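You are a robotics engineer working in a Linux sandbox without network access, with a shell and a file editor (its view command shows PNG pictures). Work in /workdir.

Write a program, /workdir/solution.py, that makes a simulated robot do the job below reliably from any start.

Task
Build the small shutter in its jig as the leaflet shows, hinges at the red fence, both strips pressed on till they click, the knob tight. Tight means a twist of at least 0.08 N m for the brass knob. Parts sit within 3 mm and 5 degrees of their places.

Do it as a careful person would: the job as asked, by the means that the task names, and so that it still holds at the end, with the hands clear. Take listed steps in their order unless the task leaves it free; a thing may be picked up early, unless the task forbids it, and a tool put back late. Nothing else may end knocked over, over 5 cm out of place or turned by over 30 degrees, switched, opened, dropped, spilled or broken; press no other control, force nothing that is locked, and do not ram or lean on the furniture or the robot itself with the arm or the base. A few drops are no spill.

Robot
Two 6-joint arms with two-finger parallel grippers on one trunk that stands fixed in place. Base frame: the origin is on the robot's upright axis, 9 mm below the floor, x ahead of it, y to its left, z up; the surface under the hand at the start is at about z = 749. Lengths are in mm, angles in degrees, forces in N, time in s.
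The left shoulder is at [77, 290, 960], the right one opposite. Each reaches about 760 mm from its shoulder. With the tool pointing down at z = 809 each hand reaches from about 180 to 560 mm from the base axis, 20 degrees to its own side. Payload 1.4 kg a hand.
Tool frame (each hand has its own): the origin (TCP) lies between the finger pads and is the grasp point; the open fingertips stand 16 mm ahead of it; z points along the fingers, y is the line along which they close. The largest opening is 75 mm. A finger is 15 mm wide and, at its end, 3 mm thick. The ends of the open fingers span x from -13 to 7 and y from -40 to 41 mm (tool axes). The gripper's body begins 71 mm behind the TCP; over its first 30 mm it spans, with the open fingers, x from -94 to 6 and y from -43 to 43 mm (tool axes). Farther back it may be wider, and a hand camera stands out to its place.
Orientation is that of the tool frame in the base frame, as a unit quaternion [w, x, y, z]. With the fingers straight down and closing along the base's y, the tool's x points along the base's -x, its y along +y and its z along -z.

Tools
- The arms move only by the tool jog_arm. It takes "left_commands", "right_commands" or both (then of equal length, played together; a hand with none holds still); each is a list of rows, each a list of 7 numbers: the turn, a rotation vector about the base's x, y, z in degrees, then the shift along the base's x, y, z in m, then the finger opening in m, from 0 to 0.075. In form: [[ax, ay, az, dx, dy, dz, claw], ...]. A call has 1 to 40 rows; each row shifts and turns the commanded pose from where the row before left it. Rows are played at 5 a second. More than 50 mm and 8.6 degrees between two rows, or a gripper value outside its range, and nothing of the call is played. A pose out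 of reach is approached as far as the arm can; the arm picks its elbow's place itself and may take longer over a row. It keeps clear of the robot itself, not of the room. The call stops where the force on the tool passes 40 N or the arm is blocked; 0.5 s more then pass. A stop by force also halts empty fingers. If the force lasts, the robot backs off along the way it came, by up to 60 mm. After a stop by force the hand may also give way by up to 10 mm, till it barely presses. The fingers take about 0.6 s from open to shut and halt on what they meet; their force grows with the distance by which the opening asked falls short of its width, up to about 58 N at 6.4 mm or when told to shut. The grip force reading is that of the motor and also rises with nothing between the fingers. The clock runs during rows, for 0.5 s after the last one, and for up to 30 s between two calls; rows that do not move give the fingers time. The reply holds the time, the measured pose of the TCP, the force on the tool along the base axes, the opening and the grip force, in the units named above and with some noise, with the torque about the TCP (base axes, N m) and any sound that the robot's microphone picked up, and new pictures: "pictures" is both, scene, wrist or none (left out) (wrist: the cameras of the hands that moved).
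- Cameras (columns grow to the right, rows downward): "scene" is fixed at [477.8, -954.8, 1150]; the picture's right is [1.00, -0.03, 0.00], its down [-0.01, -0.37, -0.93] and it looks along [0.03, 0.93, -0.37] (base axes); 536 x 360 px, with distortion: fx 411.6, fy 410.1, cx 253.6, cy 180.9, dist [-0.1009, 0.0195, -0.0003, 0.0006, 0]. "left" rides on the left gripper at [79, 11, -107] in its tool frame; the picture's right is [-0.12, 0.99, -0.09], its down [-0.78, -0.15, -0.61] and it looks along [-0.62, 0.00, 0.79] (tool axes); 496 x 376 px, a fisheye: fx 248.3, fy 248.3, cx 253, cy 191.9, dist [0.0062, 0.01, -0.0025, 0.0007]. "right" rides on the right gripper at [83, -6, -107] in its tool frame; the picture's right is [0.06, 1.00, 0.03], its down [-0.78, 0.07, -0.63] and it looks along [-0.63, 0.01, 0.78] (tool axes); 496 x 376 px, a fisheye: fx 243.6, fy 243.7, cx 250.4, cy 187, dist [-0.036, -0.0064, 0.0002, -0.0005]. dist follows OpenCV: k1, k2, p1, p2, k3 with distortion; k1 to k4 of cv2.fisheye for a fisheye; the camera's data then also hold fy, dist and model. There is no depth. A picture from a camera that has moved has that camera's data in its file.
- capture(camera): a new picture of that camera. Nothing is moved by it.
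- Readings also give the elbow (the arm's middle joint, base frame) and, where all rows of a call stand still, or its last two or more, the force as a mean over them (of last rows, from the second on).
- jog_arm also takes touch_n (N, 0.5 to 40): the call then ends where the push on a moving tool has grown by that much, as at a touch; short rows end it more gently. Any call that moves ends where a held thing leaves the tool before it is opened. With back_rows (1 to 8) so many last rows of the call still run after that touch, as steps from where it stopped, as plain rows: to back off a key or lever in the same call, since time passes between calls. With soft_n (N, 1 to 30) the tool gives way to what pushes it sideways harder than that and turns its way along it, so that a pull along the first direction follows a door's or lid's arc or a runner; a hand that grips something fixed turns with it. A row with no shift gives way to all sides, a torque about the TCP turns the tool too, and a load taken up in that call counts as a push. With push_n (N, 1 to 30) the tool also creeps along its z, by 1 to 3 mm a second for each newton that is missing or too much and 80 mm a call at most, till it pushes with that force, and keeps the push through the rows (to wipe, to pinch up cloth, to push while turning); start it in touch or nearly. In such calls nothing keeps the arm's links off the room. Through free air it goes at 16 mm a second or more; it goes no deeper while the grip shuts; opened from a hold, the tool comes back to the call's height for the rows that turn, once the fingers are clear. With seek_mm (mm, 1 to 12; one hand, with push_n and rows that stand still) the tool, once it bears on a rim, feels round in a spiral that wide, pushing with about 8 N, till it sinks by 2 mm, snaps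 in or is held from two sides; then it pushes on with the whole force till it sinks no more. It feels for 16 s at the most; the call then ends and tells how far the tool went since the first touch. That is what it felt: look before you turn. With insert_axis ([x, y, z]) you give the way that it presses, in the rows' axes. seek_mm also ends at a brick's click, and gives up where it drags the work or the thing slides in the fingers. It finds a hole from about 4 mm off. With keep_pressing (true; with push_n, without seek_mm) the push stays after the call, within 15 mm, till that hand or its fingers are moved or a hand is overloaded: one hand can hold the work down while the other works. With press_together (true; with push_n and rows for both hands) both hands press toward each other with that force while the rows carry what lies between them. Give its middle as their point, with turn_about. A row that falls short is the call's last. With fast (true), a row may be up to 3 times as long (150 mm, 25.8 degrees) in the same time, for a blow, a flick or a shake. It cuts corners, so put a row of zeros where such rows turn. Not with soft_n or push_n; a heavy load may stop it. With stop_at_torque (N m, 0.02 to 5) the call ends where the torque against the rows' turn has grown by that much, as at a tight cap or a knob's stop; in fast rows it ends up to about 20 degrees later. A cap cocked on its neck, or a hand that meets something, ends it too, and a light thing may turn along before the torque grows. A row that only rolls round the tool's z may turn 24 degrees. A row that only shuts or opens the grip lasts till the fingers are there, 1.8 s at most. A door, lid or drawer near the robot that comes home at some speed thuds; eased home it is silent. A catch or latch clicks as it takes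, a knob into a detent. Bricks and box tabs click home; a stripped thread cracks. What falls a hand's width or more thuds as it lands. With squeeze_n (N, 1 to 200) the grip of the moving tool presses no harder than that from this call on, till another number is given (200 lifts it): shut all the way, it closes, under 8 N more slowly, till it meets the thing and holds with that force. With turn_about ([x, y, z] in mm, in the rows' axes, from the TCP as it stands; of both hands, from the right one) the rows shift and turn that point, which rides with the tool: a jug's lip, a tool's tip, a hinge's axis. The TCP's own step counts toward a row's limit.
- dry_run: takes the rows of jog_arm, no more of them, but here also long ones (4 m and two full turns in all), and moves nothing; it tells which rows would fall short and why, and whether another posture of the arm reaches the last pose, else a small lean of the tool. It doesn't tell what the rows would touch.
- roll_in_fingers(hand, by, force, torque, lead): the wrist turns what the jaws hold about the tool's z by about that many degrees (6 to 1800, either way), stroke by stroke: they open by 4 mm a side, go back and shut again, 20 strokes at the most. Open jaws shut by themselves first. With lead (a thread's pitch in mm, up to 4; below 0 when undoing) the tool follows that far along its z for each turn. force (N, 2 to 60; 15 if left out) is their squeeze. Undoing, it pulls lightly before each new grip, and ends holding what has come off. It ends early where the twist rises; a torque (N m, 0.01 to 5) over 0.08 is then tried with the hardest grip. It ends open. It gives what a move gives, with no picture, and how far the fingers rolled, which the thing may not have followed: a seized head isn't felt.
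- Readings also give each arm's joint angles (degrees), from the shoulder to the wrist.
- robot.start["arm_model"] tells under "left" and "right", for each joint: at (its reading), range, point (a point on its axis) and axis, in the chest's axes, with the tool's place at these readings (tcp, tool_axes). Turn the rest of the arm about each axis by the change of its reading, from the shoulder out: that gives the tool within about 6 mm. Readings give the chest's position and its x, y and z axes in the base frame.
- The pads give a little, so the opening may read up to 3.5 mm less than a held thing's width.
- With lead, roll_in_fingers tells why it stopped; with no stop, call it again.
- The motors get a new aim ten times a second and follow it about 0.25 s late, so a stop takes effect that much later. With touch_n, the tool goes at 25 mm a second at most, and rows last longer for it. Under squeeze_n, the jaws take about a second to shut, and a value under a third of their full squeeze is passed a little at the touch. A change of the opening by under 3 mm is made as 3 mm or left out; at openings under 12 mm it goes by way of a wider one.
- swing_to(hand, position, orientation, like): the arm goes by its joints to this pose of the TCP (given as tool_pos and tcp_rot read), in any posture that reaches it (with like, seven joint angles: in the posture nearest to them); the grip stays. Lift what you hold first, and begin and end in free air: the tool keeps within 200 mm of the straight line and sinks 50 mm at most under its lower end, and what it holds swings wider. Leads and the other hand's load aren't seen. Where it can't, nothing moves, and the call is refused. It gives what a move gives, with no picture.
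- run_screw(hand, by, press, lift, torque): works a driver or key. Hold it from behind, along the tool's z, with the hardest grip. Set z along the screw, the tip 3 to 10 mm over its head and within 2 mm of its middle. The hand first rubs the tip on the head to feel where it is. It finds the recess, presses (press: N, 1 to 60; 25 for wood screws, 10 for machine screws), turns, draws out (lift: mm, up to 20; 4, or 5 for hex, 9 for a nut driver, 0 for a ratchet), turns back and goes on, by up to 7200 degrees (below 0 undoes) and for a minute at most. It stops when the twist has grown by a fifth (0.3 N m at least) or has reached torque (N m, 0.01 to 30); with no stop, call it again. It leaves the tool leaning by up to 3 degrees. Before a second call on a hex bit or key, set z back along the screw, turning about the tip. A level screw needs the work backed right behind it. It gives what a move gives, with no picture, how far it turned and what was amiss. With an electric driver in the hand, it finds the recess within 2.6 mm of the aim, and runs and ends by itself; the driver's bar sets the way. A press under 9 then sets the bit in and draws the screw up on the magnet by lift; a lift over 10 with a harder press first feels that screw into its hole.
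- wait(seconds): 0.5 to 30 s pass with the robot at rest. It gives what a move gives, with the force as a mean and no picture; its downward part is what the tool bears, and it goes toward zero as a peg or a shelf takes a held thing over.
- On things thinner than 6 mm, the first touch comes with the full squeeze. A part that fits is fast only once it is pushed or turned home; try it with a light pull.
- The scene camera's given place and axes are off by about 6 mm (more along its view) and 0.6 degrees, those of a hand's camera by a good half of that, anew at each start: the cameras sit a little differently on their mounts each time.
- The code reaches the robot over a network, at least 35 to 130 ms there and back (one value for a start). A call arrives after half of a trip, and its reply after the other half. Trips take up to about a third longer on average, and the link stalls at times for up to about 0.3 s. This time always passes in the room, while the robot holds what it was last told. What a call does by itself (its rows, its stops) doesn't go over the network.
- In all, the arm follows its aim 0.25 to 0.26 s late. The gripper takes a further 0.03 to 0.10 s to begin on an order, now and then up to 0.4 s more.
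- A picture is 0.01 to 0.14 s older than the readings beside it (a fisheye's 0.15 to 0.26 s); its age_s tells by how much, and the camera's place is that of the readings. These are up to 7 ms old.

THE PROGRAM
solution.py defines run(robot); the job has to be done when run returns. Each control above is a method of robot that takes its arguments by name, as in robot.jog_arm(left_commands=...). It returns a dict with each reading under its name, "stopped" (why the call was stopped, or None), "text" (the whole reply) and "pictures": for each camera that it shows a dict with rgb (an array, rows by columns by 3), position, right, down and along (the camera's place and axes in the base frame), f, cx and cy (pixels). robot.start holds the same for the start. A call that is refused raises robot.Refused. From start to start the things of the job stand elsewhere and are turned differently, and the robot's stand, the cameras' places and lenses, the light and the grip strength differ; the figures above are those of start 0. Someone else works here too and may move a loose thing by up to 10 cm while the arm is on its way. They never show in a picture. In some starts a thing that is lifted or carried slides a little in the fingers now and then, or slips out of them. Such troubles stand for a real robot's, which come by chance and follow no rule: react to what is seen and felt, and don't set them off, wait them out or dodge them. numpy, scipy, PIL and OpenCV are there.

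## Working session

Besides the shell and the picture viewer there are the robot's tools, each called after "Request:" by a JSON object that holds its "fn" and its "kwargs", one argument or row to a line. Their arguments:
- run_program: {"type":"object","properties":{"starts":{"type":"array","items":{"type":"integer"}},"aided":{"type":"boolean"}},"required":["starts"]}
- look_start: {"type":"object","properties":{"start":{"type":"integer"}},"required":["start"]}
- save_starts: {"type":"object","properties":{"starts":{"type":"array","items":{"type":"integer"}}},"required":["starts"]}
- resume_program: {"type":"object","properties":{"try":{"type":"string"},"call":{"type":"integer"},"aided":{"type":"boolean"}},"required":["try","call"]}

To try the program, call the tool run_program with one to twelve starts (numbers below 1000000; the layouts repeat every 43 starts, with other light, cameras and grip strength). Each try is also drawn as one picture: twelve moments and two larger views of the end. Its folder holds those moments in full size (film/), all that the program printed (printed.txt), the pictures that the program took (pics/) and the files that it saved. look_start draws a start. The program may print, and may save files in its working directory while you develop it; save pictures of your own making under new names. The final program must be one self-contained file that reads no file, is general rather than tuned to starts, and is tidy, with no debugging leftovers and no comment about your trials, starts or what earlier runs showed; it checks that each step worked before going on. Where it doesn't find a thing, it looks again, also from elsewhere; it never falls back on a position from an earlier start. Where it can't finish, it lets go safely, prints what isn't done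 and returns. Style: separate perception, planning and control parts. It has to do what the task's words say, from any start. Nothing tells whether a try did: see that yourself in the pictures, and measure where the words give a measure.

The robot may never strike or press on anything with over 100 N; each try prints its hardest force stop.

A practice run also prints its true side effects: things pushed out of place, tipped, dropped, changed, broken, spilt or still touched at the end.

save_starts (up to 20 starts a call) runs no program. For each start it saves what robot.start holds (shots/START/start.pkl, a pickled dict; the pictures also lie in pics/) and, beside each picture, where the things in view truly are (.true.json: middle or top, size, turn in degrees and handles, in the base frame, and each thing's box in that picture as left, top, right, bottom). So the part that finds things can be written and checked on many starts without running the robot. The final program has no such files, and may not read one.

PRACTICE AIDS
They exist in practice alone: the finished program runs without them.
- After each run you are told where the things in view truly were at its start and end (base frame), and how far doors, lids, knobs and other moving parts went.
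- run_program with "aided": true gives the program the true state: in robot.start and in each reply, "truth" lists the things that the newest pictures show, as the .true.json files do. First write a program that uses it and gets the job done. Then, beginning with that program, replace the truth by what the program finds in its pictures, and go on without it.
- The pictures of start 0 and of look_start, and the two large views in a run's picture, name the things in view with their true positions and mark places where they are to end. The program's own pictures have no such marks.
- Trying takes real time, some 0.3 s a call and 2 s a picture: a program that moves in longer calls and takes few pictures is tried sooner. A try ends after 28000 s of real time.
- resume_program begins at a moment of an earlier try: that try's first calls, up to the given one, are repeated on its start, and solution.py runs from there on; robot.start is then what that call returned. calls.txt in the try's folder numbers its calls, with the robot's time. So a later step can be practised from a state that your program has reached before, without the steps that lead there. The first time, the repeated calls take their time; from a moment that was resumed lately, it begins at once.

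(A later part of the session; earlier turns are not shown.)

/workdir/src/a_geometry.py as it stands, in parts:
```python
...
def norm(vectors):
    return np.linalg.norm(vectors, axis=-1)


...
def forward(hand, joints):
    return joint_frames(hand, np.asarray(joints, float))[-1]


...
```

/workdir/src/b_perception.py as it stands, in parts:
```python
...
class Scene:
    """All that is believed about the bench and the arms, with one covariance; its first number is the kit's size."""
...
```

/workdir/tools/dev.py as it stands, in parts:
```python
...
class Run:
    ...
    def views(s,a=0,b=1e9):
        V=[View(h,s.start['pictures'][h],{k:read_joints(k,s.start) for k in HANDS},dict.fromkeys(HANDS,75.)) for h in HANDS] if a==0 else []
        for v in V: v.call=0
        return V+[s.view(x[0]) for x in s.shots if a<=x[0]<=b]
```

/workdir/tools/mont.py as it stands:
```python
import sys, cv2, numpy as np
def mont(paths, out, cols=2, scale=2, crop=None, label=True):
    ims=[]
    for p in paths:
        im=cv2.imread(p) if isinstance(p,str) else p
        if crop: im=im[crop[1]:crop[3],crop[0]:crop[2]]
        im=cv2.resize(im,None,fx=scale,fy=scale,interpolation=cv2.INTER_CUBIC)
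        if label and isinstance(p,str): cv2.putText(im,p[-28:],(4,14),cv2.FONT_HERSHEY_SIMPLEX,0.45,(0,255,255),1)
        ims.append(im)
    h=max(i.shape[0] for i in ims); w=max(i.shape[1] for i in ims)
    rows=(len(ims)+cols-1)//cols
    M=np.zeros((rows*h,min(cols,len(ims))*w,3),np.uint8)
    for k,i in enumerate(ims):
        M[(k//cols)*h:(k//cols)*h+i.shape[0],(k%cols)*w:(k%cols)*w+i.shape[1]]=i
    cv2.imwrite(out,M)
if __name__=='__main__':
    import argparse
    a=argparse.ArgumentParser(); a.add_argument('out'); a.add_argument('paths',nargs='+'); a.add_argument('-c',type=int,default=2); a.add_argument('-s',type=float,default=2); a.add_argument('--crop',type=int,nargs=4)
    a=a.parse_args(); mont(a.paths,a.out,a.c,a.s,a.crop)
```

```bash
cd /workdir && awk -F'|' '$1>=596 && $1<=650' runs/028_start11/trace.txt | cut -c1-190 | head -90; cat tools/res.py
```

```text
600|1224 fixed left 158/186 82/88 17/39 40/55 0/0 17/22 0/0 0/0 0/0 0/0 0/0 0/2 0/4
600|1224 fixed right 29/63 96/116 0/0 53/60 27/39 0/0 21/40 4/38 13/39 13/37 17/20 0/0 0/0
600|1224 sight three-hole strip [139. 108.  50.  38.] [-0.17  0.24  0.15  0.01  0.02 -0.05]
600|1224 sight three-hole strip [148. 116.  55.  42.] [-0.11  0.52 -0.56  1.24  0.05  0.07]
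600|1224 sits three-hole strip [139. 108.  50.  38.] [-0.2  0.4  0.2 -0.2  0.1  0.1]
603|1235 fixed left 154/196 86/96 3/4 31/37 114/166 26/37 57/58 26/38 19/24 12/23 2/12 16/21 3/12 0/9
604|1238 settle left 79.00 [0.36 0.5  0.1 ] -0.06
606|1244 !reply jog_arm {'heard': 'snap'}
606|1244 pushed [  0   0 -14] [ 0.7  0.8 13.3] [-0.04  0.29  0.19 -0.41 -0.08 -0.  ]
607|1245 !pressed three-hole strip 14 True
608|1247 moves [np.float64(11.8)]
608|1247 move two-hole strip 11.84 False right right False True
611|1257 fixed right 24/30 6/10 0/0 0/0 0/0 0/0 6/23 0/0 0/0 0/0 0/0 0/0 0/0 0/0
611|1257 sight two-hole strip [65. 65. 18. 18.] [-0.72 -0.21 -0.04 -0.    0.02 -0.13]
611|1257 sight two-hole strip [63. 63. 18. 18.] [-4.12 -0.47 -0.03 -0.   -0.   -0.22]
612|1261 settle right 103.00 [0.24 1.77 4.88] -0.16
613|1263 settle right 103.00 [-1.02 -0.1   0.51] -0.34
614|1263 fixed right 23/28 1/5 0/0 0/0 0/0 0/0 11/17 0/0 0/0 0/0 0/0 0/0 0/0 0/0
614|1263 sight two-hole strip [36. 36. 28. 17.] [-0.38 -0.9  -0.04  0.    0.01 -0.09]
614|1263 sight two-hole strip [36. 36. 28. 19.] [-0.84 -1.15 -0.04 -0.    0.03 -0.12]
615|1266 settle right 104.00 [ 1.24  0.86 -0.18] -0.07
616|1269 settle right 104.00 [-0.96  0.76 -0.48] 0.03
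617|1271 down 2.16 [-1.64  0.1  -1.41 -0.02 -0.06 -0.09]
618|1274 settle right 104.00 [1.73 0.76 0.79] -0.16
619|1275 gripped 29.40 30.67 [-1.3   0.15  0.53  0.12 -0.01  0.15]
620|1277 moves [np.float64(4.5)]
620|1277 move two-hole strip 4.48 True right right False True
624|1288 fixed left 31/44 53/87 0/0 37/47 0/0 13/16 28/30 12/16 12/15 11/14 9/12 0/1 0/1 0/0
624|1288 fixed right 0/0 3/7 2/12 15/27 5/114 13/15 0/13 13/15 13/16 13/16 13/14 20/29 15/30 15/26
624|1288 sight two-hole strip [97. 80. 55. 34.] [-1.69 -2.14 -0.63 -0.18  0.24  0.44]
624|1288 sight two-hole strip [97. 80. 60. 33.] [-2.24 -2.52 -0.76 -0.87  0.39  0.59]
625|1291 settle right 41.00 [-0.35 -1.43 -2.93] -0.03
626|1294 settle right 41.00 [ 0.39 -1.26  2.53] -0.11
627|1296 settle right 41.00 [-1.98 -0.29 -2.46] -0.19
628|1299 settle right 41.00 [-0.78 -2.55 -8.18] -0.15
630|1299 fixed left 48/66 0/1 0/0 23/35 0/0 12/14 23/24 12/13 12/13 11/12 9/10 0/0 0/0 0/0
630|1299 fixed right 0/0 0/0 5/12 11/18 71/94 16/18 16/19 13/16 13/15 11/14 0/0 15/18 17/18 16/17
630|1299 sight two-hole strip [77. 63. 58. 41.] [-0.15 -0.04 -0.4  -0.05 -0.05  0.12]
630|1299 sight two-hole strip [77. 63. 58. 40.] [-0.35 -0.23 -1.11 -0.22 -0.21  0.26]
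630|1299 lined 3.58 [ 2.06 -2.36 -8.7   2.05 -2.18 -6.89] [0.35 0.31 0.46 0.42 0.2  0.09]
631|1302 settle right 41.00 [-1.33 -0.66 -3.47] -0.03
632|1304 settle right 41.00 [-0.67  0.85  0.86] -0.05
634|1304 fixed left 25/42 0/1 0/0 24/35 0/0 13/14 24/25 12/13 12/13 11/12 9/10 0/0 0/0 0/0
634|1304 fixed right 0/0 0/0 2/11 12/23 69/108 15/17 10/12 15/17 14/16 13/15 0/1 15/17 20/34 29/30
634|1304 sight two-hole strip [75. 64. 60. 46.] [ 0.21  0.02 -0.69 -0.06 -0.37  0.01]
634|1304 sight two-hole strip [75. 64. 60. 46.] [ 0.65 -0.07 -1.81 -0.14 -0.85  0.06]
634|1304 lined 1.14 [-0.74 -0.72 -0.22 -0.74 -0.82  1.54] [0.32 0.27 0.41 0.36 0.18 0.08]
635|1307 inserted [-1.48  0.59  3.5  -1.49  1.32  1.9 ]
636|1310 inserted [-2.22  0.63  3.68 -2.25  2.04 -0.28]
639|1313 fixed left 46/65 0/1 0/0 24/28 0/0 13/14 22/23 12/13 12/13 11/12 9/10 0/0 0/0 0/0
639|1313 fixed right 0/0 0/0 0/10 8/11 65/85 15/17 0/18 13/16 12/14 11/13 0/0 17/18 16/18 15/16
639|1313 sight two-hole strip [77. 65. 58. 19.] [ 0.08 -0.13  0.07 -0.04  0.    0.08]
639|1313 sight two-hole strip [73. 58. 60. 24.] [ 0.57 -0.16  2.25 -0.1  -0.8   0.1 ]
639|1313 in two-hole strip right 5.00 [-1.7 -0.5  2.4 -1.7  1.1 -1.5]
644|1318 fixed left 56/73 0/0 0/0 26/29 0/0 13/14 23/24 12/13 12/13 11/12 9/10 0/0 0/0 0/0
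644|1318 fixed right 0/19 0/0 2/13 18/33 79/113 30/32 0/4 17/19 17/19 16/19 17/19 36/37 25/38 13/28
644|1318 sight two-hole strip [144.  88.  55.  32.] [-0.05  0.83  0.14 -0.01 -0.07  0.02]
644|1318 sight two-hole strip [143. 131.  55.  38.] [ 1.15  3.59 -1.11 -1.39 -1.01  0.05]
644|1318 sits two-hole strip [143. 131.  55.  38.] [-0.4  2.9  0.1 -0.4  4.4  1.6]
644|1318 !trouble the two-hole strip isn't where it should be
"""res.py run a b: free camera fit on the fixed things against the belief before each picture"""
exec(open('/workdir/tools/dev.py').read())
def free(R,call):
    v=R.view(call); sc=R.scene(call); fixed=[sc.jig]+[t for t in sc.known() if t.parent is sc.jig and t.kind not in FITTINGS]
    sc.enter(v); cam=sc.cameras[v.hand]; tool=sc.tools[v.hand]; tip=inv(cam.pose)@tool.pose; was=inv(sc.jig.pose)@cam.pose; sv=sc.save(); play=tool.local[12:].copy()
    m0=sum(sc.track(v,fixed).values(),Match()); a=inv(sc.jig.pose)@cam.pose; best=None
    for k in range(3):
        sc.restore(sv); sc.doubt[cam.block,cam.block]+=np.diag([2,2,2,.3,.3,.3])**2
        m=sum(sc.track(v,fixed).values(),Match())
        if not best or m.score>best[0].score: best=m,inv(sc.jig.pose)@cam.pose,sc.spread(sc.jig,cam)
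    return v,m0,best[0],to_twist(a@inv(was)),to_twist(best[1]@inv(was)),best[2],play
if __name__=='__main__':
    R=Run(sys.argv[1])
    for c,h,_ in R.shots:
        if int(sys.argv[2])<=c<=int(sys.argv[3]):
            v,m0,m,a,b,s,p=free(R,c); print(c,h[0],v.joints[h].round().astype(int),'%d/%d %d/%d'%(m0.seen,m0.total,m.seen,m.total),a[:3].round(1),b[:3].round(1),s[:3].round(1),p)
```

```bash
cd /workdir && cat > /tmp/a.py <<'E'
exec(open('/workdir/tools/dev.py').read())
for name in ['028_start11','028_start10','026_start3']:
    R=Run(name); sc=Scene(R.start); out=[]
    for v in R.views(1):
        given=np.array(v.picture['position']); nom=(forward(v.hand,v.joints[v.hand])@sc.cameras[v.hand].local)[:3,3]
        d=given-nom; out.append(norm(d))
        if norm(d)>0.8: print(name,v.call,v.hand,v.joints[v.hand].round(),d.round(1))
    print(np.percentile(out,[50,90,99]))
E
python3 /tmp/a.py
```

```text
028_start11 52 left [-31.  56.  58.  56.  -2. -37.] [0.9 0.9 0.3]
028_start11 220 left [-42.  61.  47.  55. -19. -45.] [-0.5 -0.8  0.6]
028_start11 372 left [-31.  54.  61.  60. -18. -34.] [1.1 0.1 1.2]
028_start11 399 left [-29.  60.  58.  66. -22. -34.] [ 0.6  0.6 -0.3]
028_start11 630 right [ 26.  69.  41.  45. -40. -66.] [0.1 0.8 0.2]
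[0.38 0.6  1.05]
028_start10 365 left [-54.  57.  54.  55. -25. -30.] [ 1.1 -0.  -0.3]
028_start10 368 left [-53.  58.  52.  55. -26. -30.] [ 0.6  0.2 -0.6]
[0.33 0.53 0.79]
026_start3 154 left [-25.  49.  81.  45.   0. -26.] [ 0.7  0.5 -0.3]
026_start3 221 right [ 13.  64.  57.  66. -23.  11.] [-0.4  0.7  0.1]
[0.37 0.56 0.84]
```

```bash
cd /workdir && cat tools/ov.py; rm -f view/o.png; K=1.5 C=2 python3 tools/ov.py 028_start11 b624 624 643 644; python3 tools/res.py 028_start11 560 644
```

```text
"""ov.py run call call ... : belief after each picture drawn over it (prefix b = before, r = raw)"""
exec(open('/workdir/tools/dev.py').read())
R=Run(sys.argv[1]); ims=[]; k=float(os.environ.get('K',1.5))
for a in sys.argv[2:]:
    v=R.view(int(a.lstrip('br'))); sc=R.scene(v.call) if a[0]=='b' else R.after(v.call)
    ims.append(cv2.resize(v.picture['rgb'][...,::-1],None,fx=k,fy=k,interpolation=cv2.INTER_CUBIC) if a[0]=='r' else overlay(sc,v,[t for t in sc.known() if t.kind not in('leaflet','rest')],k,a))
mont(ims,'/workdir/view/o.png',int(os.environ.get('C',2)),1)
564 r [19 39 87 32  8 24] 271/341 273/341 [-1.1 -0.3  0.6] [-1.  -0.5  0.8] [0.3 0.6 0.4] [-0.   -0.03 -0.    0.    0.   -0.  ]
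570 r [15 56 48 61  4 21] 215/268 213/273 [-1.1 -6.1 -2.3] [-0.8 -7.3 -1.2] [0.4 0.5 0.6] [ 0.04 -0.01 -0.   -0.   -0.01 -0.03]
572 r [15 62 54 50  4 21] 167/197 169/200 [ 1.8  0.3 -0.5] [ 3.  -1.5  0.7] [0.4 0.7 0.6] [ 0.22  0.08  0.12  0.14 -0.03 -0.1 ]
579 l [ 9  4 97 79  1  2] 343/427 345/427 [-1.   1.3  0. ] [-1.1  1.3 -0. ] [0.7 0.5 0.9] [ 0.    0.01  0.   -0.   -0.   -0.  ]
580 r [ 51  57  48  64  -8 -47] 238/359 246/359 [1.5 0.8 0.8] [ 2.1 -0.2  1.8] [0.3 0.5 0.5] [ 0.    0.02  0.04  0.02 -0.   -0.  ]
585 l [ 9  4 97 79  1  2] 301/366 302/366 [-0.   0.1  0. ] [0.  0.3 0.1] [0.7 0.6 1. ] [ 0.1   0.   -0.03 -0.06 -0.04 -0.01]
586 r [ 51  57  54  57  -9 -47] 229/365 255/368 [-0.6 -1.  -0.1] [ 0.3 -3.   1.2] [0.2 0.3 0.4] [-0.11 -0.04  0.02  0.06  0.05 -0.02]
590 l [ 9  4 97 79  1  2] 305/367 310/367 [-0.   0.1  0. ] [ 0.1  0.2 -0.1] [0.7 0.6 1. ] [ 0.12  0.   -0.03 -0.06 -0.02 -0.01]
591 r [ 51  56  55  56  -9 -47] 239/367 248/373 [ 0.  -0.2  0.1] [ 1.  -2.3  1.5] [0.2 0.3 0.4] [ 0.   -0.04  0.04  0.1   0.04 -0.04]
594 l [ 9  4 97 79  1  2] 259/308 260/308 [-0. -0.  0.] [-0.1 -0.2  0.2] [0.7 0.8 1.1] [ 0.12  0.01 -0.03 -0.06 -0.01 -0.02]
595 r [ 51  58  57  53  -9 -47] 214/340 220/340 [-0.5 -0.4  0.2] [-0.2 -1.   0.5] [0.3 0.5 0.4] [-0.   -0.04  0.04  0.1   0.02 -0.04]
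599 l [ 9  4 97 79  1  2] 314/396 325/396 [-0. -0. -0.] [-0.3 -0.6  0.2] [0.7 0.6 0.9] [ 0.12  0.01 -0.03 -0.07 -0.02 -0.01]
600 r [ 51  57  37  73  -9 -47] 276/452 279/453 [ 1.9 -3.7 -1.4] [ 2.3 -4.7 -0.7] [0.3 0.4 0.5] [ 0.05 -0.04  0.01  0.02  0.02 -0.03]
603 l [-31  41  74  65   1 -47] 557/733 563/733 [-0.5  0.4 -0.1] [-0.5  0.5 -0.1] [0.1 0.2 0.2] [ 0.    0.   -0.   -0.01 -0.01 -0.  ]
611 r [ -5  31  98   2 -12 -14] 37/63 39/63 [1.2 1.9 0.4] [1.2 2.3 0.3] [1.7 1.3 1.3] [ 0. -0.  0.  0. -0.  0.]
614 r [ -6  40 104 -11 -13 -15] 37/50 37/50 [0.  0.3 0.4] [0.1 0.4 0.6] [1.7 1.4 1. ] [-0.05 -0.03 -0.04 -0.04  0.01 -0.01]
623 l [-12  36  58  51 -10  36] 212/283 217/283 [0.8 3.  1.2] [1.4 3.6 0.5] [0.6 0.4 0.7] [ 0.  0.  0. -0. -0. -0.]
624 r [ 26  66  37  50 -40 -66] 148/334 221/346 [ 1.5 -0.4 -1.4] [ 2.1 -7.4 -1.1] [0.6 0.9 0.4] [-0. -0. -0. -0.  0. -0.]
629 l [-12  36  58  51 -10  36] 156/188 159/188 [ 0.  -0.5 -0.2] [-0.3 -2.8  0.1] [0.6 0.6 0.8] [ 0.24 -0.04 -0.09 -0.19 -0.01 -0.27]
630 r [ 26  69  41  45 -40 -66] 215/260 221/264 [ 0.4 -0.5 -0. ] [ 0.8 -4.3 -0.1] [0.6 0.9 0.2] [ 0.07  0.09  0.12  0.21 -0.06  0.02]
633 l [-12  36  58  51 -10  36] 137/165 140/165 [ 0.  -0.1 -0. ] [-0.2 -2.1  0.2] [0.6 0.8 0.8] [ 0.19 -0.02 -0.08 -0.2  -0.   -0.23]
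634 r [ 26  67  41  44 -40 -66] 222/301 227/301 [ 0.2 -0.2  0.4] [ 1.2 -2.3  0.7] [0.5 0.9 0.2] [ 0.11  0.08  0.16  0.33 -0.09 -0.03]
638 l [-12  36  58  51 -10  36] 156/179 159/179 [-0.1 -0.3 -0.1] [-0.7 -2.4 -0.1] [0.6 0.7 0.8] [ 0.19 -0.01 -0.07 -0.22 -0.02 -0.26]
639 r [ 26  68  43  41 -41 -66] 180/235 202/243 [ 0.2 -0.5 -0.5] [ 2.5 -1.8 -0.3] [0.6 0.8 0.2] [ 0.12  0.03  0.15  0.34 -0.1  -0.06]
643 l [-12  36  58  51 -10  36] 168/188 168/188 [-0.  -0.2  0. ] [-0.4 -2.4  0.6] [0.6 0.7 0.8] [ 0.17  0.   -0.07 -0.21 -0.02 -0.23]
644 r [ 26  65  37  51 -41 -67] 279/392 282/384 [ 1.1 -2.3 -1.1] [ 0.5 -6.4 -1.9] [0.5 0.5 0.3] [ 0.11  0.04  0.1   0.18 -0.09 -0.06]
```

View /workdir/view/o.png

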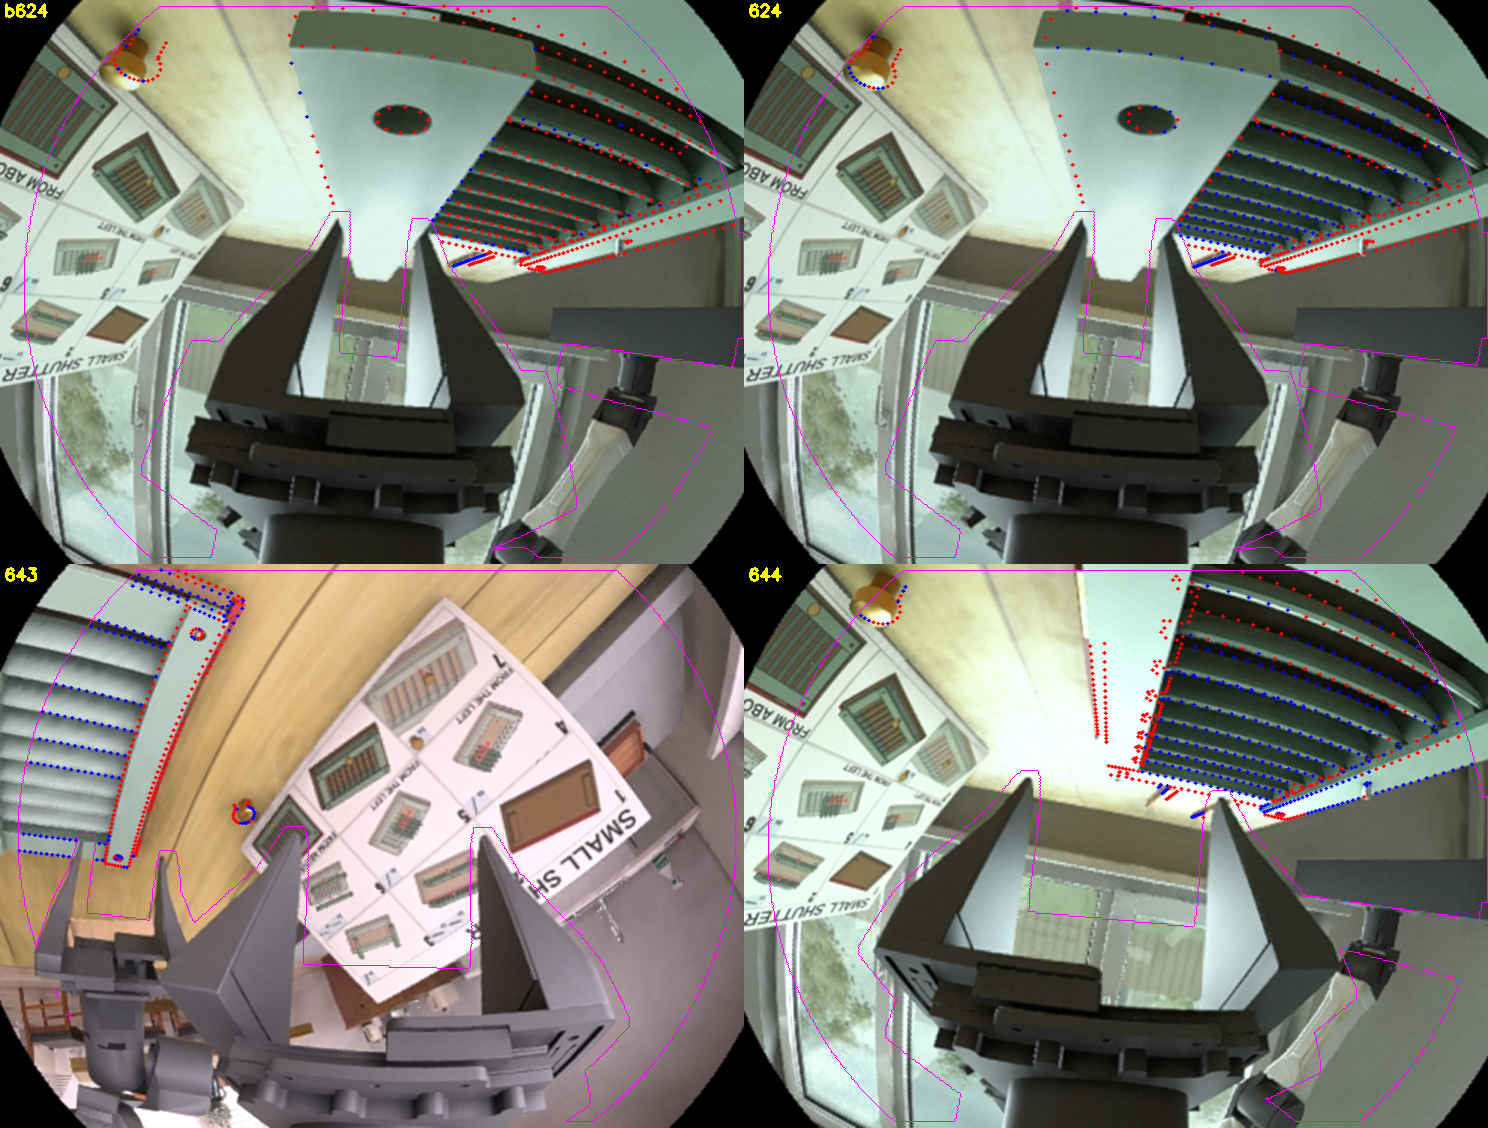

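```bash
cd /workdir && cat tools/poses.py; cat tools/ard.py | head -70
```

```text
"""poses.py runs...: camera poses against the jig from each picture alone -> /workdir/data/poses_RUN.pkl"""
exec(open('/workdir/tools/dev.py').read())
os.makedirs('/workdir/data',exist_ok=True)
for name in sys.argv[1:]:
    R=Run(name); end=R.scene(); out=[]; sc=Scene(R.start)
    for v in R.views(1):
        unsnap(sc,R.snaps.get(v.call,R.end))
        seated=[k for k,t in enumerate(sc.things) if t.found and t.parent is sc.jig and t.kind not in FITTINGS]
        if v.call<=30:
            unsnap(sc,R.end); seated=[]
            for t in sc.things: t.found=t.kind=='jig'
        sc.scale=end.scale
        for k in seated:
            if end.things[k].parent is end.jig: sc.things[k].local=end.things[k].local
        sc.enter(v); cam=sc.cameras[v.hand]
        for it in range(2):
            sc.doubt[:]=0; sc.doubt[cam.block,cam.block]=np.diag(np.square([3,3,3,.7,.7,.7]))
            m=sum(sc.track(v,[sc.jig]+[sc.things[k] for k in seated]).values(),Match())
        P=sc.doubt[cam.block,cam.block]; info=inv(P)-np.diag(1/np.square([3,3,3,.7,.7,.7]))
        prev=[c[2] for c in R.calls[:v.call] if 'time_s' in c[2] and v.hand+'_commands' in c[1]]
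        if m.seen>60 and m.share>.6: out.append(dict(call=v.call,hand=v.hand,joints=v.joints[v.hand],pose=inv(sc.jig.pose)@cam.pose,info=info,share=m.share,held=[t.kind for t in sc.things if t.parent is sc.tools[v.hand]]))
    s0=Scene(R.start); given={h:s0.cameras[h].local for h in HANDS}
    for v in R.views(0,8): s0.calibrate_mount(v)
    pickle.dump(dict(views=out,jig=end.jig.pose,given=given,mount={h:s0.cameras[h].local for h in HANDS}),open(f'/workdir/data/poses_{name}.pkl','wb')); print(name,len(out),len(R.shots))
exec(open('/workdir/tools/dev.py').read())
names=[];sig=[]
def add(n,s): names.append(n); sig.append(s)
for k in range(7):
    for a,s in zip(('x','y','z','rx','ry','rz'),(1.5,1.5,1.5,.6,.6,.6)): add(f'L{k}{a}',s)
for k in range(6): add(f'off{k+1}',1.5)
for k in range(6): add(f'sag{k+1}',.4)
for k in range(6): add(f'gain{k+1}',.5)
for k in range(6): add(f'quad{k+1}',.5)
for k in range(6): add(f'back{k+1}',.3)
for a,s in zip(('x','y','z','rx','ry','rz'),(.5,.5,.5,.3,.3,.3)): add('M'+a,s)
N=len(names); sig=np.array(sig); mu=np.zeros(N)
MID=np.array([0,40,80,50,0,0])
def model(h,j,p,M):
    fr=joint_frames(h,j); w=weight_torques(fr); u=np.radians(j-MID)
    feats=[np.ones(6),w,u,u*u,np.tanh(w/.05)]
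    e=sum(f*p[42+6*i:48+6*i] for i,f in enumerate(feats))
    T=shift(*SHOULDER[h]); H=np.zeros((6,N)); JT=np.zeros((6,6))
    for k,ax in enumerate(JOINT_AXES):
        T=T@from_twist(p[6*k:6*k+6]); A=adjoint(T); H[:,6*k:6*k+6]=A; JT[:,k]=A[:,3+'xyz'.index(ax)]
        T=T@turn(ax,j[k]+e[k])@(LINKS[k] if k<5 else np.eye(4))
    T=T@shift(z=40)@from_twist(p[36:42]); H[:,36:42]=adjoint(T); T=T@shift(z=-40)@LINKS[5]@M@from_twist(p[-6:]); H[:,-6:]=adjoint(T)
    for i,f in enumerate(feats): H[:,42+6*i:48+6*i]=JT*f
    A=adjoint(inv(T)); return T,A@H,A@JT
D=[]
for f in sorted(glob.glob('/workdir/data/poses_*')):
    d=pickle.load(open(f,'rb')); keep=[]
    for v in sorted(d['views'],key=lambda v:-np.linalg.slogdet(v['info']+np.eye(6)*1e-3)[1]):
        if all(k['hand']!=v['hand'] or np.abs(k['joints']-v['joints']).max()>5 for k in keep): keep.append(v)
    d['views']=keep; d['p']=np.zeros(2*N+4); d['name']=f[-12:-4]; D.append(d)
    for v in keep: v['w']=1
def fit(sig,mu,play,its,learn=True):
  for it in range(its):
    S=[];V=[];pl=[];ll=0
    for d in D:
        P0=np.r_[sig,sig,30,30,30,5]**2+1e-10; m0=np.r_[mu,mu,0,0,0,0]; L=np.diag(1/P0); b=(m0-d['p'])/P0; rows=[]
        J=d['jig']@from_twist(np.r_[d['p'][-4:-1],0,0,d['p'][-1]]); q=((m0-d['p'])**2/P0).sum(); ld=np.log(P0).sum()
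        for v in d['views']:
            s=HANDS.index(v['hand']); T,H,JT=model(v['hand'],v['joints'],d['p'][s*N:s*N+N],d['mount'][v['hand']])
            r=to_twist(inv(T)@J@v['pose']); F=np.zeros((6,2*N+4)); F[:,s*N:s*N+N]=H; F[:,-4:]=-adjoint(inv(T)@J)[:,[0,1,2,5]]
            W=inv(inv(v['info']+1e-4*np.eye(6))*.5+(JT*play**2)@JT.T)*v['w']; L+=F.T@W@F; b+=F.T@W@r; rows.append((r,F,W,JT)); q+=r@W@r; ld-=np.linalg.slogdet(W)[1]
        C=inv(L); x=C@b; d['p']=d['p']+x; ll+=-.5*(q-b@x+ld+np.linalg.slogdet(L)[1])
        for v,(r,F,W,JT) in zip(d['views'],rows):
            e=r-F@x; K=(play**2)[:,None]*JT.T@W; pl.append((K@e)**2+play**2-np.diag(K@JT)*play**2+np.diag(K@F@C@F.T@K.T)); v['w']=min(1,(8+6)/(8+e@W@e/v['w'])); v['e']=e
        S+=[d['p'][:N],d['p'][N:2*N]]; V+=[np.diag(C)[:N],np.diag(C)[N:2*N]]
    S=np.array(S);V=np.array(V)
    if it>1 and learn:
        g=(1-V/(sig**2+1e-10)).clip(1e-4); mu=mu+((S-mu).sum(0)/g.sum(0))*np.isin(names,MEANS)*.7
        sig=np.sqrt(((S-mu)**2).sum(0)/g.sum(0))*(sig>1e-3); sig=np.where(np.isin(names,MEANS),np.maximum(sig,.01),sig); play=np.sqrt(np.mean(pl,0))
  print('ll',round(ll),'play',play,'views',sum(len(d['views']) for d in D)); print({n:(round(float(m),2),round(float(s),2)) for n,m,s in zip(names,mu,sig) if s>.03 or abs(m)>.01})
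  return sig,mu,play,S
MEANS=['L0ry']+[f'sag{k}' for k in range(2,7)]+[f'back{k}' for k in range(4,7)]
if __name__=='__main__':
    base=np.array([n.startswith(('L0','off','sag','M')) for n in names])
    fit(sig*base,mu,np.full(6,.1),12)
    s,m,p,S=fit(sig,mu,np.full(6,.1),25)
    big=np.flatnonzero(s>.25); np.set_printoptions(precision=1); print([names[k] for k in big]); print(S[:,big])
```

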